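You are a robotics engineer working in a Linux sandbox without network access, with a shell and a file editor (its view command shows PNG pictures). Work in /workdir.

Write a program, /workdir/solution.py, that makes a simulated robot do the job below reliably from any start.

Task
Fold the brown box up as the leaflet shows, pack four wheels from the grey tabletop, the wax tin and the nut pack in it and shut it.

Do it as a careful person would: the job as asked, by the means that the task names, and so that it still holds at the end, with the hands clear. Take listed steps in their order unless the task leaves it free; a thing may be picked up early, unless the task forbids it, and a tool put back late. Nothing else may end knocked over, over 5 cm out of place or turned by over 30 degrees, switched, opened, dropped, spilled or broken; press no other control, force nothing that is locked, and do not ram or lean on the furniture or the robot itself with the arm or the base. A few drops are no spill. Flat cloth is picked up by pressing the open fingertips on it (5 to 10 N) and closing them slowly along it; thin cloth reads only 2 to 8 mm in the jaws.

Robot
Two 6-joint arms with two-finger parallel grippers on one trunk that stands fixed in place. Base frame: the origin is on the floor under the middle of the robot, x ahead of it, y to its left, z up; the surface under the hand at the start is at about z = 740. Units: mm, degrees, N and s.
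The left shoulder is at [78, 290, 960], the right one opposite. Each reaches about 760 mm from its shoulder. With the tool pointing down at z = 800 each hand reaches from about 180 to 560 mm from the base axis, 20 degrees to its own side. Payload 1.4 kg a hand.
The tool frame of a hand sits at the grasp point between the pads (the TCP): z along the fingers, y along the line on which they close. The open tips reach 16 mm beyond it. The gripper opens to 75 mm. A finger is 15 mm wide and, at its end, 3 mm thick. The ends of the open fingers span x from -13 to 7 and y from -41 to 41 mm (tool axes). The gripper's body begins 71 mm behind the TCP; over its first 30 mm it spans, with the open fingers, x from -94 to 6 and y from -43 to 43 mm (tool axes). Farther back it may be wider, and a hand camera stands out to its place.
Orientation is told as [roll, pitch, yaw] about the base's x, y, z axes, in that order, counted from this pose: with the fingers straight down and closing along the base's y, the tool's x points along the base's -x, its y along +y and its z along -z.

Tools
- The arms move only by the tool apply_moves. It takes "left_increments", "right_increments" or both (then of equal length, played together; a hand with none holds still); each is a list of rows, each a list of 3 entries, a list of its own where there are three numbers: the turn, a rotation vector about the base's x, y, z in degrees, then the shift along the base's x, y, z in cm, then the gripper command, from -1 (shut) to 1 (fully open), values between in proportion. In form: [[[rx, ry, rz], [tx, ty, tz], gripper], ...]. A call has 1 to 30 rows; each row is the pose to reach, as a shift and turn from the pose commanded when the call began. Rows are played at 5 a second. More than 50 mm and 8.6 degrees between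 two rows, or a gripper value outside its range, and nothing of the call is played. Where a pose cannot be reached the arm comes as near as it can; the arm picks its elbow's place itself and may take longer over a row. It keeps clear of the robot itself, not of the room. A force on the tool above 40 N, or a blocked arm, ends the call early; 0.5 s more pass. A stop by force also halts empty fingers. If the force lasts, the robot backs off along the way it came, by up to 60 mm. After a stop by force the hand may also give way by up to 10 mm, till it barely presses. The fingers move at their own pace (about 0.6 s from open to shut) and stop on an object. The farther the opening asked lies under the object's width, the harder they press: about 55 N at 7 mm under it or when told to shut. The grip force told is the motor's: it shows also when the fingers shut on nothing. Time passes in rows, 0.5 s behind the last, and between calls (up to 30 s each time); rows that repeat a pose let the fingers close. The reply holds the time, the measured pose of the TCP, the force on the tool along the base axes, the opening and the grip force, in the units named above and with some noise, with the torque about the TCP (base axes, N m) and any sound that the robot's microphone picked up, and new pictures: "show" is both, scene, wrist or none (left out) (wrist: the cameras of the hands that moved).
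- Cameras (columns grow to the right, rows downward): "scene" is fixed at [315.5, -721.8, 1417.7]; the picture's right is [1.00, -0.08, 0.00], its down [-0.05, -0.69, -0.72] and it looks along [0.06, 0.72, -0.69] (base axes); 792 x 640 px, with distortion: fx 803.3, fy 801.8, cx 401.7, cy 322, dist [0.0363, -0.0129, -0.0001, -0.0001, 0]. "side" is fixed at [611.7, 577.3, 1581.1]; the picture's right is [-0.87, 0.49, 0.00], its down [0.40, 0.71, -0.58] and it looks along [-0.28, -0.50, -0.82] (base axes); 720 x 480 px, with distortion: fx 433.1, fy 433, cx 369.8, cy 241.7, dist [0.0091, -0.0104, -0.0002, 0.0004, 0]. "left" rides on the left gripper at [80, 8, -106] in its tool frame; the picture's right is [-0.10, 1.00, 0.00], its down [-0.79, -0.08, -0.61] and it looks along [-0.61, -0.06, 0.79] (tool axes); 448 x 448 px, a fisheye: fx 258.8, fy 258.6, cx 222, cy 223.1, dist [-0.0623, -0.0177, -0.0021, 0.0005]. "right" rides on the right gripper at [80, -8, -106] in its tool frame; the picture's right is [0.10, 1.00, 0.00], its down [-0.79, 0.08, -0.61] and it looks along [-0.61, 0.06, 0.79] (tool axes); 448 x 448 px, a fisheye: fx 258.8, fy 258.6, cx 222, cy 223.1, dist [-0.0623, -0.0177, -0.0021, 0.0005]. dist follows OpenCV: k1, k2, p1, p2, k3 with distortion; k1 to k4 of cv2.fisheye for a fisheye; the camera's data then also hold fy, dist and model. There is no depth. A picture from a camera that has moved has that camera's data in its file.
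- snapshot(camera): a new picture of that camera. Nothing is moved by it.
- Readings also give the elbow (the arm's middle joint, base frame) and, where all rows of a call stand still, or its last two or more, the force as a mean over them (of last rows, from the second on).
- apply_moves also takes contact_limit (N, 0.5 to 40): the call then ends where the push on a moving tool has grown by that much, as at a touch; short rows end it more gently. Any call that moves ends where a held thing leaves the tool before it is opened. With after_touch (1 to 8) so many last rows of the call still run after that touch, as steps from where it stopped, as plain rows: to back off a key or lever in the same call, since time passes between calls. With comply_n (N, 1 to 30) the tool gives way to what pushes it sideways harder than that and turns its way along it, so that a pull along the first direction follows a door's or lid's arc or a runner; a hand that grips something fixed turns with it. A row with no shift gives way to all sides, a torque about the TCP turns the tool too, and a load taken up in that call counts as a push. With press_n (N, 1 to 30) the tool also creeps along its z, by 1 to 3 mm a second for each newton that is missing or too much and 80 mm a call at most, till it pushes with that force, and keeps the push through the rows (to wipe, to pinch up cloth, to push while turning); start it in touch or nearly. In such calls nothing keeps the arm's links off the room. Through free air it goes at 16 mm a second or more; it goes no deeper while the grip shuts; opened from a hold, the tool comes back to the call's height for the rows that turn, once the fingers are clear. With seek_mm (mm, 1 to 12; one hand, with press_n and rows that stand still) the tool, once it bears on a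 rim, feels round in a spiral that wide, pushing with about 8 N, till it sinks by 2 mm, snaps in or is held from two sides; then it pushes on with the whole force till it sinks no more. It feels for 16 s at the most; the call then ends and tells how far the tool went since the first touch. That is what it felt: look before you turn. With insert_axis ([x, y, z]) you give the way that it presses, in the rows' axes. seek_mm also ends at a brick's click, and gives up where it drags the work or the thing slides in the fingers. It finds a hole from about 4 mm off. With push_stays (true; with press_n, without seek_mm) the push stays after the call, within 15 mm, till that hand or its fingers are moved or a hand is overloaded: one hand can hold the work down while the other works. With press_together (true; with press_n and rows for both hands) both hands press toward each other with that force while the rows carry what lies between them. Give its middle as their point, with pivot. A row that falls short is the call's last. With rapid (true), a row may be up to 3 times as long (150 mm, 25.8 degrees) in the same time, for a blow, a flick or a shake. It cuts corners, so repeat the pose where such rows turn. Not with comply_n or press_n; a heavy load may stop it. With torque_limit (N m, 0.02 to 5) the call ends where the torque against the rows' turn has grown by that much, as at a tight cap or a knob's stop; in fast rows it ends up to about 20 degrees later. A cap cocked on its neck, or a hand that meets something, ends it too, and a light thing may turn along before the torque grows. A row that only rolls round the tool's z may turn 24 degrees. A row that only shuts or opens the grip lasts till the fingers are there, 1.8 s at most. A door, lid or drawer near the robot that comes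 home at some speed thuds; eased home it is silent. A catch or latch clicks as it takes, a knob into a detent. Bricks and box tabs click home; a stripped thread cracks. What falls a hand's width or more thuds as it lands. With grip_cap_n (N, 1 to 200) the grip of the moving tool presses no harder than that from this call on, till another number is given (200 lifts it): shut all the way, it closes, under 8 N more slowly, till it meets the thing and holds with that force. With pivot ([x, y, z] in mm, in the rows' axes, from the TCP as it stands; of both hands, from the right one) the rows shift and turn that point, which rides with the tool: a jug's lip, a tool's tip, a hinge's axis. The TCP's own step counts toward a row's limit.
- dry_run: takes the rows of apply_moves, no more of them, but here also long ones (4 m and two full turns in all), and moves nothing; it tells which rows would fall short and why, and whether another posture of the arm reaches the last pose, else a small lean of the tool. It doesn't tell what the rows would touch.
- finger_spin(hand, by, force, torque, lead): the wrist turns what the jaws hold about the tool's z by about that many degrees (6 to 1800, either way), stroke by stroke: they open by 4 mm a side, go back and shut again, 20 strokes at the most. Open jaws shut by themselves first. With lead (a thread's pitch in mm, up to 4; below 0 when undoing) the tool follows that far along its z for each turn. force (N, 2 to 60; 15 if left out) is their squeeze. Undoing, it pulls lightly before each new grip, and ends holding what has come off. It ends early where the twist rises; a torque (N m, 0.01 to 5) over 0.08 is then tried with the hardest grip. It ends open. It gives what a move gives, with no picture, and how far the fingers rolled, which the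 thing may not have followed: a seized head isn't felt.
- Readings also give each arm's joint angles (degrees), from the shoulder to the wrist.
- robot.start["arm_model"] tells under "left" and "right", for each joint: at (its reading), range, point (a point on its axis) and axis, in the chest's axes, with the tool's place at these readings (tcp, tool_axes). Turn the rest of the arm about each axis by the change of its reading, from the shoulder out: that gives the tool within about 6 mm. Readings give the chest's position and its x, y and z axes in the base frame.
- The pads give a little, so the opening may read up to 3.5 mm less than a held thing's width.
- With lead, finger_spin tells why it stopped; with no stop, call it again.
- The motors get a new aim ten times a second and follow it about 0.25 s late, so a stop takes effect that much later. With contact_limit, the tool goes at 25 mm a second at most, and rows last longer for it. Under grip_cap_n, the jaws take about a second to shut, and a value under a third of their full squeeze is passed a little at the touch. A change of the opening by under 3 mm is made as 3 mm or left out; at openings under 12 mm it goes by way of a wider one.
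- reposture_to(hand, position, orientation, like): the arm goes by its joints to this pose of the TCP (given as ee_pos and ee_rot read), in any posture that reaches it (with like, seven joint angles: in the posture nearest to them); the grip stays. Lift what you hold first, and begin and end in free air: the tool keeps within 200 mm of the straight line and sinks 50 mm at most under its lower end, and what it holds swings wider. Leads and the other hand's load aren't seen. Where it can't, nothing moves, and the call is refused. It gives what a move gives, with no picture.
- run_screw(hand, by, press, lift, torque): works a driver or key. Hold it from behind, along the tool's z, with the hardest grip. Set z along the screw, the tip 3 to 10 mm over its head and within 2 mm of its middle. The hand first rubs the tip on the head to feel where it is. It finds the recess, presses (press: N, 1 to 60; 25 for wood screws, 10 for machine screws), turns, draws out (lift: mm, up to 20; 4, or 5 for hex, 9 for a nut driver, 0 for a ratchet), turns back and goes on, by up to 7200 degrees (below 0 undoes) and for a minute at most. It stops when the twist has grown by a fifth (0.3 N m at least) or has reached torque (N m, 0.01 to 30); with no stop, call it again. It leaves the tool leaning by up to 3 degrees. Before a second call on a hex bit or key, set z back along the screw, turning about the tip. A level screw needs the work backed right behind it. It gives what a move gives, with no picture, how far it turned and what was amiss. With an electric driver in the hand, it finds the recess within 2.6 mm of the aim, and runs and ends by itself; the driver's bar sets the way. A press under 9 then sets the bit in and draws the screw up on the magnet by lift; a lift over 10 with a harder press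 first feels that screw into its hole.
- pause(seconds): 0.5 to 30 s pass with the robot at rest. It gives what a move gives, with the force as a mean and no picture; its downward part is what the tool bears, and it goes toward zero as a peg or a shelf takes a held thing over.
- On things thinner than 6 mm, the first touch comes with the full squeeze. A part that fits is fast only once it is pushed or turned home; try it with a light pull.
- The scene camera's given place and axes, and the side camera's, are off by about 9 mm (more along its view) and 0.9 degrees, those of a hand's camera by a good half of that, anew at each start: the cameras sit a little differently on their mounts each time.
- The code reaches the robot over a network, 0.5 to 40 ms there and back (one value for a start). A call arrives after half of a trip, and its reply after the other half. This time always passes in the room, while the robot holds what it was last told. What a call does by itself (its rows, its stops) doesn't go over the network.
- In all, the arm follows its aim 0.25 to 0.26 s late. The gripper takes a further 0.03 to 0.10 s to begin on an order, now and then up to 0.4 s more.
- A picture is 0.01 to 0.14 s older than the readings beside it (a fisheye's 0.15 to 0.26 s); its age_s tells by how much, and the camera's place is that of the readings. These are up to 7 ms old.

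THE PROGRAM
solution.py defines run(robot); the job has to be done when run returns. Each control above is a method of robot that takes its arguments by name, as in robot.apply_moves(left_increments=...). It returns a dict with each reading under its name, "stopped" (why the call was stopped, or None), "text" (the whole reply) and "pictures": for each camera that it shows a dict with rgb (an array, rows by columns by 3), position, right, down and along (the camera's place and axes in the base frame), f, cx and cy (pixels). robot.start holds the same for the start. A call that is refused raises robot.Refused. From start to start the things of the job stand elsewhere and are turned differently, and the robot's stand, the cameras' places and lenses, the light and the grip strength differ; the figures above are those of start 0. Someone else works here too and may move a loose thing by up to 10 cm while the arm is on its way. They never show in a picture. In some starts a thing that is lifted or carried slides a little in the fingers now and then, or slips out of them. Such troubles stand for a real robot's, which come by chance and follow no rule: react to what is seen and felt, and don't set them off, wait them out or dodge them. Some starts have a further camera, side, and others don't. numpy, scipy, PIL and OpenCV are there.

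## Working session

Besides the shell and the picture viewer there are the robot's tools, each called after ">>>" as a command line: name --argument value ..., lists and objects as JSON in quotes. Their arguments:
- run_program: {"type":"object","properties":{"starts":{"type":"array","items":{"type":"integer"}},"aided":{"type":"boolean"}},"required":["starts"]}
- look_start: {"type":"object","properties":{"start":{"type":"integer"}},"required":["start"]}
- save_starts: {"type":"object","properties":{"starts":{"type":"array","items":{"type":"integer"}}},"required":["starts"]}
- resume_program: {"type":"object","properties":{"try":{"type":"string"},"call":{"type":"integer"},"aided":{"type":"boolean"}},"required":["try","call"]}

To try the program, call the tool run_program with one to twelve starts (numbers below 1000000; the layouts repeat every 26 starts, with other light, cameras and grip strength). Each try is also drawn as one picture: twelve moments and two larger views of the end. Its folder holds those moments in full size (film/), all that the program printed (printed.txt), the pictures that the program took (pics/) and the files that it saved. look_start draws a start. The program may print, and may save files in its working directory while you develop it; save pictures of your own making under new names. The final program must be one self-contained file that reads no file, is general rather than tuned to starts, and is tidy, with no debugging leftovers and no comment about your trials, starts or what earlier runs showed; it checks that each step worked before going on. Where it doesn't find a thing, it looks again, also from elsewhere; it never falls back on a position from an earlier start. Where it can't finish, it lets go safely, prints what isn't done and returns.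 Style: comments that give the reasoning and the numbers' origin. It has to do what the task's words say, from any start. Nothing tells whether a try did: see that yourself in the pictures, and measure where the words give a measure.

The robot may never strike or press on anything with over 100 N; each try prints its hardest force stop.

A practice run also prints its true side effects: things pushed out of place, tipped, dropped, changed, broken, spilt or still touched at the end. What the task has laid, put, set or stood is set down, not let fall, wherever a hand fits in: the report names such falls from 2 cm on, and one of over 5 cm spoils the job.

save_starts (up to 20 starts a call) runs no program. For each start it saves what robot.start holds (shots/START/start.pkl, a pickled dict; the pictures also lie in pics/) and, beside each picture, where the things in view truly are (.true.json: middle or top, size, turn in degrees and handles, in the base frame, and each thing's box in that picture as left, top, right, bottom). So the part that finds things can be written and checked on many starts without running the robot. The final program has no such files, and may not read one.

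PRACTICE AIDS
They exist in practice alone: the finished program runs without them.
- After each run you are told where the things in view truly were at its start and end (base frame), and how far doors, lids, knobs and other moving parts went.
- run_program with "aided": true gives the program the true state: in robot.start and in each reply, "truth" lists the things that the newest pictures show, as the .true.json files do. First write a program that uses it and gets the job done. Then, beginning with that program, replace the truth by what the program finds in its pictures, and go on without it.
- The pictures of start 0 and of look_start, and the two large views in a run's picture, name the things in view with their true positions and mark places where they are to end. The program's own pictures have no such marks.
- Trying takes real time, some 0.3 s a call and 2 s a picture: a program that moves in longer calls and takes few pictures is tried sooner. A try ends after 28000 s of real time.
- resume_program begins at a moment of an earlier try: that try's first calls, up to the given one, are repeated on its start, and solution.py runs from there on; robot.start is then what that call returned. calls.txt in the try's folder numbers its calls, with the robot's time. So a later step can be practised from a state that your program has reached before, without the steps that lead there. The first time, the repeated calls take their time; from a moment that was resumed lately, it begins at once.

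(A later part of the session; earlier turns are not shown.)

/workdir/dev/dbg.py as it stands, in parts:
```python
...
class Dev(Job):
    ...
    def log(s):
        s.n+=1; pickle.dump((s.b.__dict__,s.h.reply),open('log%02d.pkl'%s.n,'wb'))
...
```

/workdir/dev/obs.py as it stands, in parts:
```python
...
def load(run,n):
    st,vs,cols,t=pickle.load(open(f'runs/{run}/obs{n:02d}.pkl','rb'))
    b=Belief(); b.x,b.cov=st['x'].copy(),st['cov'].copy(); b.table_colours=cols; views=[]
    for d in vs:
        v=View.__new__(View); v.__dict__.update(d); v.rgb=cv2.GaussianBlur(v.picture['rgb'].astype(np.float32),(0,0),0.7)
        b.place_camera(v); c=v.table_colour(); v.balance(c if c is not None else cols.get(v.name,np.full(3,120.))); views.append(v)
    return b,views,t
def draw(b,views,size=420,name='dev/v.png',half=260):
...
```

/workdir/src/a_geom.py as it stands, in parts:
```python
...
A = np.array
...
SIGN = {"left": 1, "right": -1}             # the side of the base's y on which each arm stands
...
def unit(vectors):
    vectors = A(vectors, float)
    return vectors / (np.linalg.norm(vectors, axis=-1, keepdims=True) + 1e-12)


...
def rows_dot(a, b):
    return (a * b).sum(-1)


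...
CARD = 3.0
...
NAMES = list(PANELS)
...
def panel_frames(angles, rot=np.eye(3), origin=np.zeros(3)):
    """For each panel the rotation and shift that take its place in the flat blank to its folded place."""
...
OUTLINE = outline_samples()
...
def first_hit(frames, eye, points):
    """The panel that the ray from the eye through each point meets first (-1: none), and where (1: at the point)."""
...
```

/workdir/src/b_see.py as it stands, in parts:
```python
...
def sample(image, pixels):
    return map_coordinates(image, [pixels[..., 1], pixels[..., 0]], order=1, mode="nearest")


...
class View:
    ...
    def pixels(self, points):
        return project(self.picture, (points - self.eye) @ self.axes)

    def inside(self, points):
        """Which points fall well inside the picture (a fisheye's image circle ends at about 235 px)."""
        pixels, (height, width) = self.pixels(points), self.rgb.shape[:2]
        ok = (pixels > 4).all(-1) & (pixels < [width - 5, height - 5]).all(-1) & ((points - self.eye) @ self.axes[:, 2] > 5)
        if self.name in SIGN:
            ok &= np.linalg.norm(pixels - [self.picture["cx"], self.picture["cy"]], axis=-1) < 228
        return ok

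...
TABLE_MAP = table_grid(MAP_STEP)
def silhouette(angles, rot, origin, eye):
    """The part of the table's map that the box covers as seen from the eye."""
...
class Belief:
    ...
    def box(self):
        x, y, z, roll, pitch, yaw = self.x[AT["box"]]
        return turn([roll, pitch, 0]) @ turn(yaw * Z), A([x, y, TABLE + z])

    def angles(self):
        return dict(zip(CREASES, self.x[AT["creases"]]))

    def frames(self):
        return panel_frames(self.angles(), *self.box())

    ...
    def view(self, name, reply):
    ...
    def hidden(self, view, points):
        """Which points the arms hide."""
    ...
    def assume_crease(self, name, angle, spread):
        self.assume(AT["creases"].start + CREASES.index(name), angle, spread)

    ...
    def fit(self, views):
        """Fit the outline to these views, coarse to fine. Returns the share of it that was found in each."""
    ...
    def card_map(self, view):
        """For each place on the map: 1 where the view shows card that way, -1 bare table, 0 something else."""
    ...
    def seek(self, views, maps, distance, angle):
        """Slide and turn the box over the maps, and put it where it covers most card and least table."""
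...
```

```bash
cd /workdir && grep -h "fold_ear:1414\|OBS.*\(feR\|feL\|beR\|beL\)=" runs/053_start{5,22,23,12}/printed.txt | cut -c1-150 | head -60; echo; awk '/^== 8/{p=1} p' runs/053_start7/printed.txt | grep -v "look_at\|observe:\|set_down\|pick:" | cut -c1-130 | awk '/^== 10/{p=1} /^== 14/{p=0} p' | head -90
```

```text
  4 OBS 385,-55,0 -> 389,-47,-0 err [3.7 7.3 0.8] 100% beR=3/7
  5 OBS 389,-47,-0 -> 387,-51,0 err [4.1 7.  1. ] 100% sR=80/83 beR=1/-3
  6 fold_ear:1414 r -42,-105,51 d -10,6,2 F -4,0,3 w19 
  7 OBS 394,-53,-1 -> 396,-54,1 err [4.3 6.9 0.7] 100% feR=70/72
  7 fold_ear:1414 l -42,105,51 d -5,-1,1 F -3,2,2 w19 
  8 OBS 396,-54,1 -> 396,-54,1 err [4.4 7.  0.7] 100% feL=83/85
  10 OBS 440,-70,-51 -> 438,-74,-52 err [2.7 8.6 1.1] 99% F=8/0 T=2/68 I=65/0 sL=78/81 feL=86/85 sR=79/82 feR=90/72
  11 OBS 430,-70,-50 -> 431,-72,-51 err [3.2 9.1 1.4] 98% F=8/0 T=2/68 I=64/0 feR=90/72
  12 OBS 431,-73,-51 -> 430,-74,-51 err [2.5 8.9 1.3] 99% F=8/1 T=1/65 I=64/1 sL=78/80 sR=80/82 feR=90/72
  13 OBS 430,-70,-50 -> 430,-73,-51 err [3.2 9.2 1.5] 98% F=8/0 T=1/65 I=63/1 feR=90/72
  14 OBS 431,-73,-51 -> 428,-74,-51 err [2.8 8.9 1.3] 99% F=8/1 T=2/66 I=64/1 sL=78/80 sR=80/83 feR=90/72
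  15 OBS 430,-70,-50 -> 430,-71,-50 err [2.7 8.9 0.7] 99% F=7/0 T=2/66 I=64/1 feR=90/72
  16 OBS 432,-74,-51 -> 430,-74,-51 err [2.6 8.9 1.3] 100% F=8/1 T=1/68 I=68/1 sL=78/80 feL=86/85 sR=80/82 feR=90/72
  3 OBS 385,-55,0 -> 393,-57,-4 err [-14.1   1.    0.4] 99% beR=2/7
  4 OBS 393,-57,-4 -> 391,-59,-2 err [-14.6   0.6  -0. ] 100% sR=81/83 beR=1/-3
  5 fold_ear:1414 r -42,-104,51 d -4,4,1 F -2,-2,2 w19 
  6 OBS 394,-64,-3 -> 395,-65,-3 err [-14.4   1.2  -0.1] 100% feR=87/87
  6 fold_ear:1414 l -42,105,51 d -6,-8,9 F -4,2,4 w19 
  7 OBS 395,-65,-3 -> 395,-65,-3 err [-13.7   1.    0.6] 100% feL=73/75
  10 fold_ear:1414 r 42,-99,50 d 7,3,2 F 3,2,-1 w19 
  11 OBS 346,-91,-0 -> 345,-92,-0 err [-13.7   0.9  -0.1] 100% beR=86/90
  11 fold_ear:1414 l 42,99,50 d 5,-3,1 F 3,-3,-1 w19 
  12 OBS 345,-92,-0 -> 345,-92,0 err [-13.9   1.3   0. ] 100% beL=89/92 beR=86/90
  13 OBS 350,15,-50 -> 347,16,-50 err [-13.8   1.3   0.2] 100% beR=85/90
  14 OBS 365,0,-80 -> 362,1,-80 err [-13.6   1.4   0.6] 100% T=85/80 I=95/100 beR=85/90
  15 OBS 362,1,-80 -> 360,6,-80 err [-14.3   0.2   0.8] 95% T=85/80 B=38/37 beR=85/89
  16 OBS 490,-27,-112 -> 483,-29,-112 err [-15.5  -1.3   0.8] 97% T=85/80 I=95/100 beR=85/89
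  17 OBS 483,-29,-112 -> 482,-27,-113 err [-14.6  -0.7   0. ] 94% T=85/80 I=95/99 beR=85/89 wR=90/91
  18 OBS 450,-15,-127 -> 449,-15,-127 err [-15.2   0.3  -0. ] 96% T=85/80 I=95/100 beR=85/89
  19 OBS 449,-15,-127 -> 448,-14,-126 err [-15.4   0.8   0.6] 98% T=85/80 I=95/99 wL=87/90 beR=85/89
  20 OBS 385,-15,-75 -> 389,-19,-75 err [-13.4  -0.2   0.7] 90% T=85/80 I=95/100 beR=85/89
  21 OBS 389,-19,-75 -> 384,-15,-75 err [-13.7  -0.2   0.3] 96% T=85/80 I=95/99 fl=11/70 beR=85/89
  22 OBS 385,-15,-75 -> 385,-16,-75 err [-13.1  -1.4   0.2] 93% T=85/80 I=95/100 beR=85/89
  23 OBS 385,-16,-75 -> 382,-13,-75 err [-13.1  -0.7   0. ] 96% T=85/80 I=95/99 fl=11/72 beR=85/89
  24 OBS 385,-15,-75 -> 383,-15,-75 err [-13.   -2.   -0.1] 86% T=85/80 I=95/101 beR=85/89
  25 OBS 383,-15,-75 -> 380,-10,-76 err [-13.3  -0.4   0.3] 82% T=85/79 I=95/100 B=36/32 fl=2/72 beR=85/89
  26 OBS 385,-15,-75 -> 384,-16,-75 err [-12.8  -1.8   0.7] 70% T=85/80 I=95/101 beR=85/89
  27 OBS 384,-16,-75 -> 384,-17,-75 err [-13.   -1.6  -0.4] 79% T=85/79 I=95/100 B=36/31 fl=1/72 beR=85/89
  4 OBS 389,-48,-1 -> 385,-51,-0 err [-10.3   3.5  -0.3] 90% sR=80/83 beR=2/-2
  5 fold_ear:1414 r -42,-104,51 d -3,4,1 F -3,-0,2 w18 
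  6 OBS 394,-54,-1 -> 395,-55,-1 err [-9.4  3.3  0.5] 100% feR=87/77
  6 fold_ear:1414 l -42,106,51 d -5,-4,2 F -3,1,2 w18 
  7 OBS 395,-55,-1 -> 395,-54,-1 err [-10.2   2.7   0.4] 99% feL=83/86 feR=88/77
  8 OBS 430,-70,-50 -> 429,-58,-49 err [-9.9  4.5  0. ] 97% feR=89/77
  11 OBS 432,-69,-50 -> 292,76,-18 err [-114.9  -79.6  -77.8] 5% F=130/48 T=85/34 I=95/55 sL=88/81 feL=90/83 sR=89/83 feR=93/83
  12 OBS 292,76,-18 -> 345,195,8 err [-70.1  40.1 -55.4] 24% F=130/49 T=85/34 I=95/55 sL=88/81 feL=90/83 sR=89/83 feR=91/83 beR=-1/?
  13 OBS 345,195,8 -> 423,186,52 err [-22.6  36.2 -18.3] 15% F=130/48 T=85/34 I=95/55 sL=87/70 feL=89/84 feR=92/83 beR=-1/?
  14 OBS 423,186,52 -> 453,177,70 err [ 6.9 28.3  0.8] 33% F=131/43 T=85/35 I=95/54 sL=87/70 feL=89/84 feR=91/83 beR=-1/?
  15 OBS 453,177,70 -> 451,179,68 err [ 6.4 29.6  0.2] 32% F=131/44 T=85/35 I=95/54 sL=87/70 feL=89/84 feR=91/83 beR=-0/-1
  5 OBS 394,-58,-3 -> 394,-59,-2 err [-3.1  2.   0.2] 98% sR=80/84 beR=5/-3
  6 OBS 394,-59,-2 -> 397,-65,-2 err [-3.   1.4  0.6] 100% sL=78/82 beR=3/-3
  6 fold_ear:1414 r -42,-104,51 d -3,4,2 F -3,-1,2 w18 
  7 OBS 397,-65,-2 -> 398,-65,-2 err [-3.3  2.1  0. ] 100% feR=83/85 beR=2/-3
  7 fold_ear:1414 l -42,106,51 d -3,-3,2 F -3,1,2 w18 
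  8 OBS 398,-65,-2 -> 398,-65,-2 err [-3.   1.4 -0.1] 100% feL=85/87 beR=1/-3
  9 OBS 430,-70,-50 -> 431,-65,-49 err [-3.6  2.5  0.7] 100% beR=1/-3
  11 OBS 450,71,-20 -> 414,146,22 err [-82.3  79.4 -44.9] 18% F=85/90 T=85/71 I=95/108 beR=1/?
  12 OBS 414,146,22 -> 493,70,66 err [-4.1  1.7  0.1] 96% T=85/71 I=95/108 beR=1/?
  13 OBS 345,-85,0 -> 368,55,34 err [-26.  -16.7   0.9] 59% F=87/52 T=85/48 I=95/65 feL=90/86 feR=90/85
  14 OBS 368,55,34 -> 386,65,35 err [-7.2 -8.6  1.6] 37% F=87/52 T=85/48 I=95/65 feL=90/85 feR=90/85 beR=0/?

== 10 raise the back wall and the lid (real 1292)
  12 hold_front:1280 l -79,25,56 d -2,-0,-0 F 0,-1,2 w40 
  12 hold_front:1281 l -78,25,16 d -2,1,-0 F 1,-1,2 w40 
  12 hold_front:1282 l -78,25,16 d -2,0,-1 F -1,0,2 w9 
  12 hold_front:1282 l -80,25,15 d -1,-0,0 F 1,-2,2 w9 
  12 carry_box:1255 l -30,179,15 d -2,2,-1 F 1,-2,-2 w9 
  12 take_box_t:1289 l -80,25,85 d 0,-0,-1 F 2,1,-2 w36 
  12 take_box_t:1289 l -196,86,220 d 0,-0,1 F 2,1,-1 w73 
  13 OBS 350,15,-50 -> 346,17,-50 err [-0.4  0.1  0.4] 99% 
  13 hold_front:1280 l -79,-68,56 d 2,-1,-0 F -0,0,2 w40 
  13 hold_front:1281 l -78,-68,16 d -1,-1,-0 F 2,0,2 w40 
  13 hold_front:1282 l -78,-68,16 d -1,-1,-1 F 2,-1,2 w9 
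  13 hold_front:1282 l -79,-69,15 d -0,-0,-0 F 0,1,2 w9 
  13 carry_box:1255 l -78,-16,15 d -2,-2,-0 F -2,-1,1 w9 
  14 OBS 365,0,-80 -> 361,2,-80 err [-1.   0.7 -0.1] 100% 
  14 tip_box:1273 l -83,-65,16 d -4,-2,-1 F 3,1,-2 w9 
  14 raise_lid:1499 r 279,-10,132 d -3,-1,-2 F 5,4,-2 w75 
  14 raise_lid:1500 r 279,-10,132 d -3,-1,-1 F 2,1,-0 w2 
  14 raise_lid:1500 r 276,-11,131 d -1,-0,1 F 5,2,-1 w2 
  14 raise_lid:1501 l -77,-65,15 d -3,-2,-0 F -4,-1,1 w9 
  14 bear_down:1298 l -35,-25,16 d -5,-3,-3 F -2,1,16 w9 
  14 raise_lid:1503 r 81,-10,223 d -1,2,4 F 3,-2,-3 w2 
  14 raise_lid:1504 r 246,-10,150 d 0,3,-0 F -5,-3,-2 w2 
  14 raise_lid:1508 r 281,-27,182 d 0,1,1 F -0,-0,-2 w40 
  14 raise_lid:1508 r 364,-136,220 d 1,-1,1 F 3,3,2 w74 
  14 raise_lid:1509 l -87,-71,22 d 0,0,0 F 1,1,1 w19  stops so far: 1, the hardest at 40 N stopped in row 2 (left hand): the force
trying again, since a move was stopped: stopped in row 2 (left hand): the force on the tool passed its limit at 40 N (the readings
  14 let_go:944 r 364,-136,220 d -0,-0,0 F 1,-1,0 w74  stops so far: 1, the hardest at 40 N
  14 let_go:943 l -84,-69,82 d -4,-1,-1 F -0,-0,-2 w39  stops so far: 1, the hardest at 40 N
  14 let_go:944 l -227,-32,220 d -2,-1,-1 F 2,2,1 w74  stops so far: 1, the hardest at 40 N
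  15 OBS 361,2,-80 -> 360,7,-80 err [-0.9  0.3  0.2] 99% B=37/37
SAVED s11 t 745.8
== 11 fold the right wing (real 1497)
  15 hold_front:1280 l -78,-68,56 d -2,-2,1 F 0,1,1 w40  stops so far: 1, the hardest at 40 N
  15 hold_front:1281 l -78,-68,16 d -0,-2,-1 F -1,-0,1 w40  stops so far: 1, the hardest at 40 N
  15 hold_front:1282 l -78,-68,16 d -1,-2,-2 F -0,-0,2 w9  stops so far: 1, the hardest at 40 N
  15 hold_front:1282 l -79,-70,14 d 0,0,0 F 1,1,3 w9  stops so far: 1, the hardest at 40 N
  15 carry_box:1255 l -48,105,14 d -0,-3,1 F -3,-5,1 w9  stops so far: 1, the hardest at 40 N
  16 OBS 490,-27,-112 -> 486,-29,-113 err [-1.3 -1.3 -0.5] 100% 
  16 bear_down:1298 l -35,-25,16 d -0,-4,-3 F 1,-0,17 w9  stops so far: 1, the hardest at 40 N
  16 fold_wing:1524 r 207,-127,111 d 2,0,-0 F 1,1,2 w72  stops so far: 1, the hardest at 40 N
  16 fold_wing:1525 r 207,-127,111 d -10,10,10 F 1,-2,4 w3  stops so far: 1, the hardest at 40 N
  16 fold_wing:1526 r 172,-84,140 d 3,-13,-3 F -1,-0,2 w2  stops so far: 1, the hardest at 40 N
  16 fold_wing:1527 r 159,-107,150 d 5,-5,-4 F -1,1,-0 w2  stops so far: 1, the hardest at 40 N
  16 fold_wing:1529 r 190,-107,213 d -1,-1,1 F 0,-0,-2 w30  stops so far: 1, the hardest at 40 N
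  16 fold_wing:1529 r 399,-47,220 d 0,-2,-2 F -0,-2,-0 w72  stops so far: 1, the hardest at 40 N
  16 fold_wing:1530 l -86,-75,23 d 0,0,0 F 0,2,1 w17  stops so far: 2, the hardest at 40 N stopped in row 2 (left hand): the force
trying again, since a move was stopped: stopped in row 2 (left hand): the force on the tool passed its limit at 40 N (the readings
  16 let_go:944 r 399,-47,220 d -0,-0,-1 F 0,0,-0 w72  stops so far: 2, the hardest at 40 N
  16 let_go:943 l -84,-74,83 d -2,-1,-2 F 1,-0,-2 w37  stops so far: 2, the hardest at 40 N
  16 let_go:944 l -155,-276,220 d -0,-1,-2 F 0,5,2 w75  stops so far: 2, the hardest at 40 N
  17 OBS 486,-29,-113 -> 485,-26,-113 err [-0.5 -0.5 -0.4] 100% wR=89/91
SAVED s12 t 822.2
== 12 fold the left wing (real 1656)
  17 hold_front:1280 l -78,-68,56 d -0,1,3 F 0,-1,2 w40  stops so far: 2, the hardest at 40 N
  17 hold_front:1281 l -78,-68,16 d -0,-1,-1 F -1,-6,1 w40  stops so far: 2, the hardest at 40 N
  17 hold_front:1282 l -78,-68,16 d -0,-2,-3 F -1,0,1 w9  stops so far: 2, the hardest at 40 N
  17 hold_front:1282 l -79,-70,13 d 0,-1,1 F -1,-2,-0 w9  stops so far: 2, the hardest at 40 N
  17 carry_box:1255 l -88,-86,13 d 0,0,0 F 0,5,-1 w9  stops so far: 2, the hardest at 40 N
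  18 OBS 450,-15,-127 -> 451,-15,-126 err [ 0.2 -1.5 -0.5] 100% 
  18 bear_down:1298 l -35,-25,16 d -2,-2,-3 F 1,1,14 w9  stops so far: 2, the hardest at 40 N
  18 fold_wing:1524 r 207,127,110 d -0,-2,-0 F 1,1,2 w72  stops so far: 2, the hardest at 40 N
  18 fold_wing:1525 r 207,127,110 d -7,-4,5 F 1,2,4 w3  stops so far: 2, the hardest at 40 N
  18 fold_wing:1526 r 171,84,141 d 3,4,-3 F -5,0,-3 w2  stops so far: 2, the hardest at 40 N
  18 fold_wing:1527 r 158,107,150 d 3,1,-3 F 4,-5,-0 w2  stops so far: 2, the hardest at 40 N
  18 fold_wing:1529 r 189,107,213 d 0,-1,-0 F -0,1,-2 w30  stops so far: 2, the hardest at 40 N
  18 fold_wing:1529 r 389,87,220 d 1,-1,2 F -2,2,0 w75  stops so far: 2, the hardest at 40 N
  18 fold_wing:1530 l -35,-25,86 d -1,-1,-3 F 0,1,-2 w35  stops so far: 2, the hardest at 40 N
  18 fold_wing:1530 l -93,-269,220 d 0,-2,-0 F -1,3,1 w75  stops so far: 2, the hardest at 40 N
  19 OBS 451,-15,-126 -> 449,-14,-126 err [ 0.5 -0.3 -0.8] 100% wL=87/90
SAVED s13 t 889.1
== 13 fold the lid's flap (real 1786)
  19 hold_front:1280 l -78,-68,56 d -0,0,1 F 1,-3,2 w41  stops so far: 2, the hardest at 40 N
  19 hold_front:1281 l -79,-68,16 d 0,-0,1 F 0,1,1 w41  stops so far: 2, the hardest at 40 N
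  19 hold_front:1282 l -79,-68,16 d 1,-1,0 F 0,-5,1 w9  stops so far: 2, the hardest at 40 N
  19 hold_front:1282 l -78,-69,16 d 0,0,1 F -0,3,0 w9  stops so far: 2, the hardest at 40 N
  19 carry_box:1255 l 43,-156,16 d -0,-1,0 F -0,4,-0 w9  stops so far: 2, the hardest at 40 N
  20 OBS 385,-15,-75 -> 385,-14,-75 err [-0.   0.1  0.3] 98% 
  20 bear_down:1298 l -35,-25,16 d -6,-1,-3 F 0,0,13 w9  stops so far: 2, the hardest at 40 N
  20 fold_flap:1537 r 261,-10,132 d -1,-3,-0 F 0,-1,2 w49  stops so far: 2, the hardest at 40 N
  20 fold_flap:1538 r 261,-10,132 d -2,-4,-2 F -1,-1,1 w2  stops so far: 2, the hardest at 40 N
  20 fold_flap:1539 r 239,-10,114 d -0,-2,-3 F -1,1,2 w2  stops so far: 2, the hardest at 40 N
  20 fold_flap:1540 r 242,-10,137 d -0,-1,-1 F 0,0,-3 w2  stops so far: 2, the hardest at 40 N
  20 fold_flap:1542 r 230,-49,182 d 1,-1,1 F 1,2,-1 w30  stops so far: 2, the hardest at 40 N
  20 fold_flap:1542 r 328,-189,220 d -0,-1,-1 F -1,-1,-0 w75  stops so far: 2, the hardest at 40 N
  20 fold_flap:1543 l -92,-76,22 d 0,0,0 F 0,0,0 w19  stops so far: 3, the hardest at 40 N stopped in row 2 (left hand): the force
trying again, since a move was stopped: stopped in row 2 (left hand): the force on the tool passed its limit at 40 N (the readings
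  20 let_go:944 r 328,-189,220 d -1,-0,-0 F 0,0,-1 w75  stops so far: 3, the hardest at 40 N
  20 let_go:943 l -90,-75,82 d -2,-0,-1 F 0,0,-1 w39  stops so far: 3, the hardest at 40 N
  20 let_go:944 l -250,-30,220 d -2,-1,1 F 3,4,2 w75  stops so far: 3, the hardest at 40 N
```

```bash
cd /workdir && cat > dev/t4.py <<'E'
exec(open('dev/obs.py').read())
rows=[]
for run,n in (('053_start22',21),('053_start23',12),('053_start22',7)):
    b,views,t=load(run,n); print(run,n,[v.name for v in views],{k:(round(v) if k!='box' else v) for k,v in t.items()})
    ims=[]
    for v in views[-3:]:
        im=np.ascontiguousarray(v.picture['rgb'][...,::-1])
        if v.name not in SIGN:
            c=v.pixels(A([*t['box'][:2],780.])).astype(int); x0=np.clip(c[0]-170,0,im.shape[1]-340); y0=np.clip(c[1]-170,0,im.shape[0]-340); im=im[y0:y0+340,x0:x0+340]
        ims.append(cv2.resize(im,(448,448),interpolation=cv2.INTER_CUBIC))
    rows.append(np.hstack(ims))
cv2.imwrite('dev/v.png',np.vstack(rows))
E
python3 dev/t4.py
```

```text
053_start22 21 ['scene', 'side', 'left', 'right'] {'box': (398.0, -15.0, 741.0, -75.0, 0), 'right lid wing': 91, 'lid flap': 70, 'wall top': 80, 'front wall': 90, 'inner wall': 99, 'lid': -1, 'right side': 89, 'right back ear': 89, 'back wall': 34, 'left side': 89}
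053_start23 12 ['scene', 'side', 'left', 'right'] {'box': (415.0, 155.0, 761.0, 63.0, 8), 'left side': 81, 'left back ear': -1, 'left front ear': 83, 'inner wall': 55, 'wall top': 34, 'front wall': 49, 'back wall': -2, 'left lid wing': 1, 'right front ear': 83, 'lid': -2, 'right side': 83}
053_start22 7 ['scene', 'side', 'left', 'right'] {'box': (409.0, -66.0, 741.0, -4.0, 0), 'left front ear': 75, 'left side': 82, 'right side': 82, 'right front ear': 87, 'left back ear': -1, 'right back ear': -3, 'wall top': 0, 'front wall': 1, 'inner wall': 0}
```

View /workdir/dev/v.png

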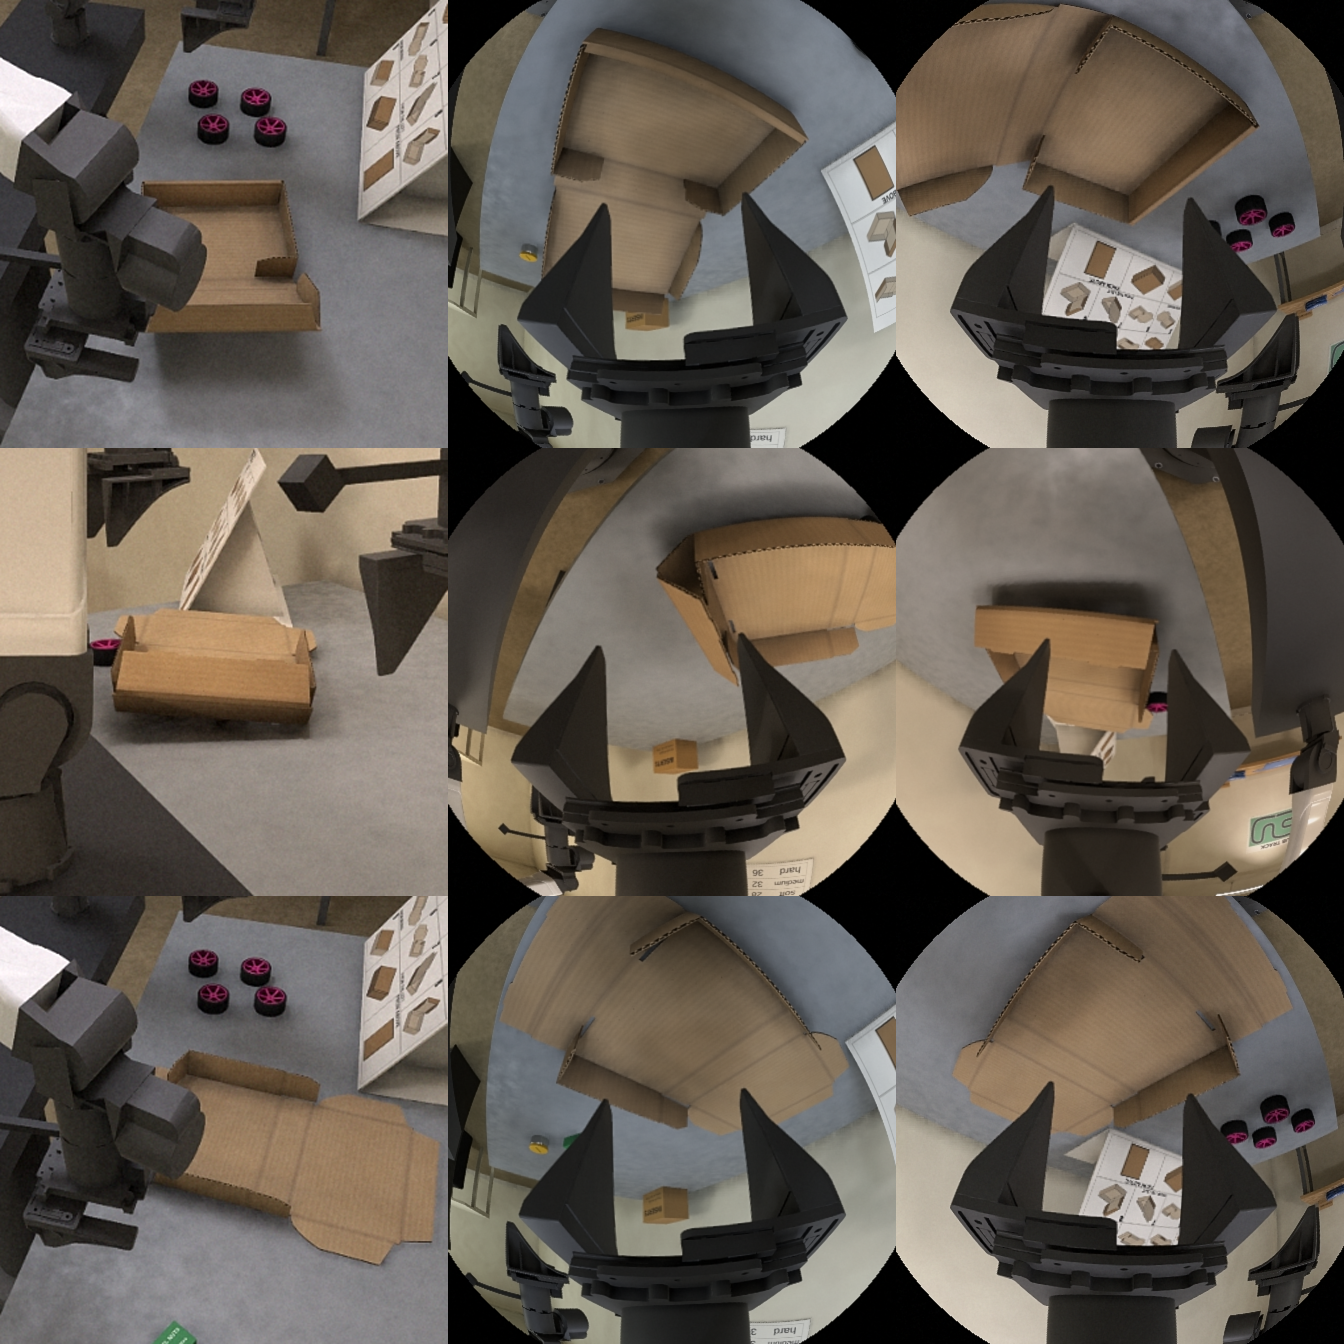

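```bash
cd /workdir && cat > dev/t5.py <<'E'
exec(open('dev/obs.py').read())
import time
def contours(b,view,frames):
    panel = OUTLINE[:, 0].astype(int)
    rots, shifts = (A([frames[name][i] for name in NAMES])[panel] for i in (0, 1))
    upper = rows_dot(view.eye - shifts, rots[:, :, 2]) > CARD / 2
    points = rows_dot(rots, np.c_[OUTLINE[:, 1:3], upper * CARD][:, None]) + shifts
    normals = rows_dot(rots[:, :, :2], OUTLINE[:, None, 3:5])
    tangents = np.cross(rots[:, :, 2], normals)
    outward = unit(np.cross(tangents, points - view.eye))
    facing = rows_dot(outward, normals)
    outward *= np.sign(facing)[:, None]
    keep = view.inside(points)
    dist=np.linalg.norm(points-view.eye,axis=1)
    keep &= (first_hit(frames, view.eye, points)[1]-1)*dist>-4
    keep &= (first_hit(frames, view.eye, points + 4.5 * outward)[1]-1)*dist > 6
    keep[keep] = ~b.hidden(view, points[keep])
    panel, points, tangents, outward = panel[keep], points[keep], tangents[keep], outward[keep]
    pixels = view.pixels(points)
    along, away = view.pixels(points + tangents) - pixels, view.pixels(points + outward) - pixels
    return panel, pixels, along, unit(away - unit(along) * rows_dot(away, unit(along))[:, None])
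def contrast(view,pixels,along,normals):
    tr=pixels[:,None,None]+normals[:,None,None]*np.arange(-2.5,2.6,1)[:,None,None]+along[:,None,None]*A([-2.5,0,2.5])[:,None]
    c=np.stack([sample(view.log[...,i],tr) for i in range(3)],-1).mean(2)
    return np.linalg.norm(c[:,2:]-c[:,:-2],axis=-1).max(1)
def support(b,view,frames,c0=0.15):
    p,px,al,n=contours(b,view,frames)
    if not len(p): return 0
    c=contrast(view,px,al,n)
    return (np.clip(np.log2(c/c0+1e-6),-1,1)*np.minimum(np.linalg.norm(al,axis=1),1)).sum()
def prep(run,n):
    b,views,t=load(run,n)
    for v in views: v.log=np.log(v.rgb+0.05)
    for k,a in t.items():
        if k!='box': b.assume_crease(k,a,3)
    maps=[b.card_map(v) for v in views]; b.seek(views,maps,130,30); sh=max(b.fit(views))
    return b,views,t,sh
if __name__=='__main__':
  for run,n in (('053_start22',21),('053_start22',7),('053_start4',9),('053_start7',17),('053_start23',7)):
    b,views,t,sh=prep(run,n)
    for v in views:
        p,px,al,nn=contours(b,v,b.frames()); 
        if len(p): print(run,n,v.name,len(p),'on',np.percentile(contrast(v,px,al,nn),[10,25,50,75]).round(2).tolist(),'off',np.percentile(np.r_[contrast(v,px+nn*9,al,nn),contrast(v,px-nn*9,al,nn)],[25,50,75,90]).round(2).tolist())
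E
python3 dev/t5.py
```

```text
053_start22 21 scene 138 on [0.21, 0.41, 0.69, 0.9] off [0.03, 0.07, 0.16, 0.47]
053_start22 21 side 269 on [0.2, 0.31, 0.42, 0.62] off [0.04, 0.07, 0.13, 0.26]
053_start22 21 left 335 on [0.1, 0.31, 0.42, 0.58] off [0.05, 0.09, 0.18, 0.37]
053_start22 21 right 241 on [0.19, 0.27, 0.38, 0.6] off [0.03, 0.07, 0.12, 0.35]
053_start22 7 scene 217 on [0.17, 0.18, 0.32, 0.65] off [0.02, 0.04, 0.11, 0.3]
053_start22 7 side 209 on [0.17, 0.19, 0.32, 0.53] off [0.03, 0.06, 0.11, 0.22]
053_start22 7 left 295 on [0.1, 0.16, 0.22, 0.46] off [0.02, 0.05, 0.12, 0.22]
053_start22 7 right 280 on [0.1, 0.16, 0.21, 0.38] off [0.02, 0.05, 0.11, 0.17]
053_start4 9 scene 241 on [0.15, 0.19, 0.49, 0.65] off [0.02, 0.05, 0.11, 0.14]
053_start4 9 side 192 on [0.1, 0.36, 0.51, 0.65] off [0.05, 0.08, 0.1, 0.13]
053_start4 9 left 345 on [0.08, 0.11, 0.16, 0.41] off [0.02, 0.07, 0.1, 0.17]
053_start4 9 right 322 on [0.11, 0.15, 0.2, 0.5] off [0.03, 0.06, 0.17, 0.57]
053_start7 17 scene 434 on [0.2, 0.34, 0.6, 0.74] off [0.03, 0.07, 0.12, 0.16]
053_start7 17 side 411 on [0.16, 0.2, 0.28, 0.38] off [0.03, 0.09, 0.13, 0.19]
053_start7 17 left 352 on [0.11, 0.18, 0.25, 0.36] off [0.05, 0.11, 0.18, 0.35]
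053_start7 17 right 195 on [0.17, 0.19, 0.29, 0.4] off [0.03, 0.06, 0.12, 0.23]
053_start23 7 scene 294 on [0.15, 0.2, 0.29, 0.41] off [0.02, 0.04, 0.12, 0.26]
053_start23 7 side 484 on [0.08, 0.11, 0.19, 0.43] off [0.03, 0.06, 0.12, 0.26]
053_start23 7 left 280 on [0.09, 0.15, 0.18, 0.42] off [0.02, 0.04, 0.11, 0.16]
053_start23 7 right 292 on [0.1, 0.15, 0.17, 0.35] off [0.02, 0.04, 0.12, 0.19]
```

```bash
cd /workdir && cat > dev/t6.py <<'E'
__name__='x'; exec(open('dev/t5.py').read())
import os
R={}
cand=np.arange(-5,131,5.)
for run in sys.argv[1:]:
  for f in sorted(glob.glob(f'runs/{run}/obs*.pkl')):
    n=int(f[-6:-4])
    st,vs,cols,t=pickle.load(open(f,'rb'))
    if 'box' not in t or t['box'][4] or sum(v['name'] in SIGN for v in vs)<2: continue
    b,views,t,sh=prep(run,n)
    if sh<.7: print(run,n,'lost'); continue
    maps=[b.card_map(v) for v in views]; an=b.angles()
    names=[k for k in t if k!='box' and k not in('wall top',)]
    rs=np.random.RandomState(n); names=[k for k in names if rs.rand()<.45 or k in('lid flap','lid')]
    for k in names:
        E=[];S=[]
        for a in cand:
            fr=panel_frames({**an,k:a},*b.box())
            E.append([support(b,v,fr) for v in views]); S.append([(c*silhouette({**an,k:a},*b.box(),v.eye)).sum() for v,c in zip(views,maps)])
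        R[run,n,k]=(t[k],A(E),A(S),[v.name for v in views])
pickle.dump(R,open('dev/scan_%s.pkl'%sys.argv[1],'wb'))
E
time (python3 dev/t6.py 053_start22 053_start4 053_start5 & python3 dev/t6.py 053_start7 053_start23 053_start12; wait)
cat > dev/t7.py <<'E'
import pickle,glob,numpy as np
R={}
for f in glob.glob('dev/scan_*.pkl'): R.update(pickle.load(open(f,'rb')))
cand=np.arange(-5,131,5.)
for we,ws in ((1,0),(0,1),(1,.03),(1,.1)):
    bad=[];errs={}
    for k,(t,E,S,nm) in R.items():
        use=[i for i,n in enumerate(nm) if n!='side']
        sc=we*E[:,use].sum(1)+ws*S[:,use].sum(1); a=cand[sc.argmax()]; errs.setdefault(k[2],[]).append(a-t)
        if abs(a-t)>10: bad.append((k[0][9:],k[1],k[2],round(t),a,round(sc.max()-sc[np.abs(cand-t)<=5].max())))
    print(we,ws,len(bad),'of',len(R)); 
    if we: print(bad[:40])
E
python3 dev/t7.py
```

```text
1 0 36 of 365
[('22', 15, 'lid flap', 0, np.float64(45.0), 2), ('22', 15, 'inner wall', 99, np.float64(15.0), 37), ('22', 15, 'left front ear', 90, np.float64(75.0), 3), ('22', 17, 'lid flap', -1, np.float64(10.0), 4), ('22', 17, 'inner wall', 99, np.float64(120.0), 14), ('22', 21, 'lid flap', 70, np.float64(130.0), 4), ('22', 21, 'inner wall', 99, np.float64(15.0), 40), ('22', 23, 'lid flap', 72, np.float64(130.0), 2), ('22', 23, 'inner wall', 99, np.float64(0.0), 40), ('22', 25, 'lid flap', 72, np.float64(130.0), 5), ('22', 25, 'inner wall', 100, np.float64(15.0), 50), ('22', 27, 'lid flap', 72, np.float64(130.0), 8), ('4', 12, 'left front ear', 90, np.float64(100.0), 6), ('4', 15, 'inner wall', 96, np.float64(5.0), 26), ('4', 17, 'inner wall', 97, np.float64(85.0), 4), ('4', 21, 'lid flap', 69, np.float64(130.0), 22), ('4', 21, 'inner wall', 98, np.float64(-5.0), 3), ('4', 22, 'inner wall', 100, np.float64(110.0), 27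), ('4', 22, 'lid flap', 69, np.float64(130.0), 40), ('4', 23, 'lid flap', 69, np.float64(125.0), 17), ('4', 23, 'right front ear', 90, np.float64(130.0), 3), ('4', 23, 'front wall', 90, np.float64(100.0), 16), ('4', 24, 'front wall', 89, np.float64(100.0), 0), ('4', 24, 'lid flap', 87, np.float64(130.0), 0), ('4', 24, 'left lid wing', 90, np.float64(120.0), 30), ('5', 10, 'back wall', 0, np.float64(65.0), 4), ('5', 16, 'back wall', 0, np.float64(70.0), 9), ('7', 10, 'right front ear', 90, np.float64(100.0), 1), ('7', 12, 'right front ear', 90, np.float64(100.0), 1), ('7', 21, 'right lid wing', 91, np.float64(125.0), 0), ('7', 21, 'lid flap', 70, np.float64(130.0), 21), ('7', 23, 'lid flap', 70, np.float64(130.0), 55), ('7', 23, 'right front ear', 90, np.float64(130.0), 17), ('7', 23, 'left back ear', 90, np.float64(100.0), 1), ('7', 24, 'lid flap', 86, np.float64(120.0), 24), ('12', 12, 'right front ear', 90, np.float64(105.0), 0)]
0 1 43 of 365
1 0.03 31 of 365
[('22', 15, 'lid flap', 0, np.float64(45.0), 1), ('22', 15, 'inner wall', 99, np.float64(15.0), 37), ('22', 15, 'left front ear', 90, np.float64(75.0), 2), ('22', 17, 'lid flap', -1, np.float64(10.0), 3), ('22', 17, 'inner wall', 99, np.float64(120.0), 14), ('22', 21, 'lid flap', 70, np.float64(130.0), 3), ('22', 21, 'inner wall', 99, np.float64(15.0), 40), ('22', 23, 'lid flap', 72, np.float64(20.0), 0), ('22', 23, 'inner wall', 99, np.float64(0.0), 40), ('22', 25, 'lid flap', 72, np.float64(20.0), 3), ('22', 25, 'inner wall', 100, np.float64(15.0), 50), ('22', 27, 'lid flap', 72, np.float64(25.0), 1), ('4', 12, 'left front ear', 90, np.float64(100.0), 6), ('4', 15, 'inner wall', 96, np.float64(5.0), 26), ('4', 17, 'inner wall', 97, np.float64(85.0), 4), ('4', 21, 'lid flap', 69, np.float64(130.0), 22), ('4', 21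, 'inner wall', 98, np.float64(-5.0), 3), ('4', 22, 'inner wall', 100, np.float64(110.0), 27), ('4', 22, 'lid flap', 69, np.float64(130.0), 38), ('4', 23, 'lid flap', 69, np.float64(125.0), 10), ('4', 23, 'right front ear', 90, np.float64(130.0), 3), ('4', 23, 'front wall', 90, np.float64(100.0), 11), ('4', 24, 'lid flap', 87, np.float64(130.0), 0), ('4', 24, 'left lid wing', 90, np.float64(120.0), 30), ('7', 10, 'right front ear', 90, np.float64(100.0), 1), ('7', 12, 'right front ear', 90, np.float64(100.0), 1), ('7', 23, 'lid flap', 70, np.float64(130.0), 1), ('7', 23, 'right front ear', 90, np.float64(130.0), 17), ('7', 23, 'left back ear', 90, np.float64(100.0), 1), ('7', 24, 'lid flap', 86, np.float64(120.0), 24), ('12', 12, 'right front ear', 90, np.float64(105.0), 0)]
1 0.1 26 of 365
[('22', 15, 'lid flap', 0, np.float64(45.0), 0), ('22', 15, 'inner wall', 99, np.float64(15.0), 37), ('22', 15, 'left front ear', 90, np.float64(75.0), 1), ('22', 17, 'lid flap', -1, np.float64(10.0), 2), ('22', 17, 'inner wall', 99, np.float64(120.0), 12), ('22', 21, 'lid flap', 70, np.float64(125.0), 1), ('22', 21, 'inner wall', 99, np.float64(15.0), 40), ('22', 23, 'inner wall', 99, np.float64(0.0), 39), ('22', 25, 'lid flap', 72, np.float64(20.0), 3), ('22', 25, 'inner wall', 100, np.float64(15.0), 50), ('22', 27, 'lid flap', 72, np.float64(25.0), 1), ('4', 12, 'left front ear', 90, np.float64(100.0), 6), ('4', 15, 'inner wall', 96, np.float64(5.0), 26), ('4', 17, 'inner wall', 97, np.float64(85.0), 4), ('4', 21, 'lid flap', 69, np.float64(130.0), 22), ('4', 21, 'inner wall', 98, np.float64(-5.0), 1), ('4', 22, 'inner wall', 100, np.float64(110.0), 27), ('4', 22, 'lid flap', 69, np.float64(130.0), 32), ('4', 23, 'right front ear', 90, np.float64(130.0), 3), ('4', 24, 'lid flap', 87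, np.float64(130.0), 0), ('4', 24, 'left lid wing', 90, np.float64(120.0), 30), ('7', 10, 'right front ear', 90, np.float64(100.0), 1), ('7', 12, 'right front ear', 90, np.float64(100.0), 1), ('7', 23, 'right front ear', 90, np.float64(130.0), 17), ('7', 24, 'lid flap', 86, np.float64(120.0), 24), ('12', 12, 'right front ear', 90, np.float64(105.0), 0)]
real	3m11.336s
user	5m31.836s
sys	0m6.487s
```

```bash
cd /workdir && cat > dev/t8.py <<'E'
__name__='x'; exec(open('dev/t5.py').read())
rows=[]
for run,n,k,a in (('053_start7',23,'lid flap',130),('053_start22',21,'inner wall',15)):
    b,views,t,sh=prep(run,n); views=[v for v in views if v.name!='side']; print(t, {k:round(v) for k,v in b.angles().items()})
    print([round(support(b,v,b.frames())) for v in views]); rows.append(draw(b,views,400))
    b.assume_crease(k,a,1); print([round(support(b,v,b.frames())) for v in views])
cv2.imwrite('dev/v.png',np.vstack(rows))
E
python3 dev/t8.py
```

```text
{'box': (426.0, -24.0, 741.0, -115.0, 0), 'lid flap': 69.8, 'lid': -0.9, 'left lid wing': 89.9, 'right front ear': 89.6, 'right lid wing': 90.8, 'right side': 89.0, 'wall top': 81.2, 'front wall': 89.5, 'back wall': 34.3, 'inner wall': 97.8, 'right back ear': 90.5, 'left back ear': 89.7} {'front wall': 88, 'wall top': 81, 'inner wall': 98, 'back wall': 35, 'lid': -2, 'lid flap': 68, 'left side': 86, 'left front ear': 90, 'left back ear': 88, 'left lid wing': 86, 'right side': 85, 'right front ear': 90, 'right back ear': 91, 'right lid wing': 89}
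[207, 158, 92]
[248, 173, 92]
{'box': (398.0, -15.0, 741.0, -75.0, 0), 'right lid wing': 91.3, 'lid flap': 69.7, 'wall top': 80.0, 'front wall': 89.5, 'inner wall': 99.1, 'lid': -0.6, 'right side': 88.8, 'right back ear': 89.1, 'back wall': 34.2, 'left side': 88.8} {'front wall': 89, 'wall top': 80, 'inner wall': 99, 'back wall': 34, 'lid': -1, 'lid flap': 70, 'left side': 85, 'left front ear': 90, 'left back ear': 89, 'left lid wing': 87, 'right side': 87, 'right front ear': 91, 'right back ear': 89, 'right lid wing': 91}
[49, 169, 152]
[67, 153, 190]
```

View /workdir/dev/v.png

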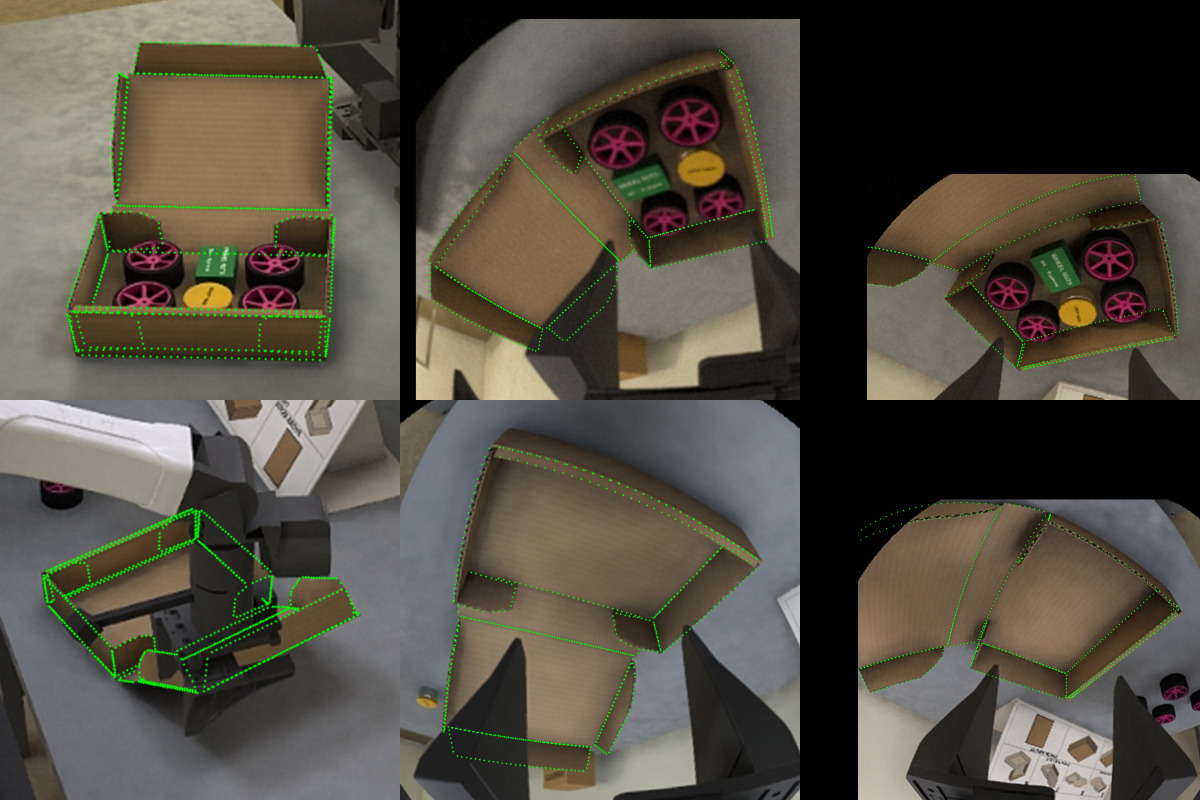

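```bash
cd /workdir && cat > dev/t9.py <<'E'
__name__='x'; exec(open('dev/t5.py').read())
tiles=[]
for run,n in (('053_start22',21),('053_start4',21),('053_start7',21),('053_start5',8),('053_start23',7),('053_start12',8)):
    b,views,t,sh=prep(run,n); row=[]
    for v in [v for v in views if v.name!='side']:
        P=TABLE_MAP.reshape(-1,3); s=silhouette(b.angles(),*b.box(),v.eye); k=np.ones((3,3),np.uint8)
        ins=cv2.erode(s,k).ravel()>0; out=(cv2.dilate(s,k,iterations=18)-cv2.dilate(s,k,iterations=2)).ravel()>0
        ok=v.inside(P); ok[ok]=~b.hidden(v,P[ok]); px=v.pixels(P); w,l=sample(v.warmth,px),sample(v.light,px)
        im=np.full((200,200,3),255,np.uint8)
        for x in (0,.23,.46): cv2.line(im,(int((x+.2)*140),0),(int((x+.2)*140),199),(200,200,200))
        for y in (.5,1): cv2.line(im,(0,int(199-y*130)),(199,int(199-y*130)),(200,200,200))
        for m,c in ((ins,(0,0,220)),(out,(220,0,0))):
            m=m&ok; im[np.clip(199-l[m]*130,0,199).astype(int),np.clip((w[m]+.2)*140,0,199).astype(int)]=c
        row.append(im)
    tiles.append(np.hstack(row))
cv2.imwrite('dev/v.png',np.vstack([np.hstack(tiles[i:i+2]) for i in (0,2,4)]))
E
python3 dev/t9.py
```

```text
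(no output)
```

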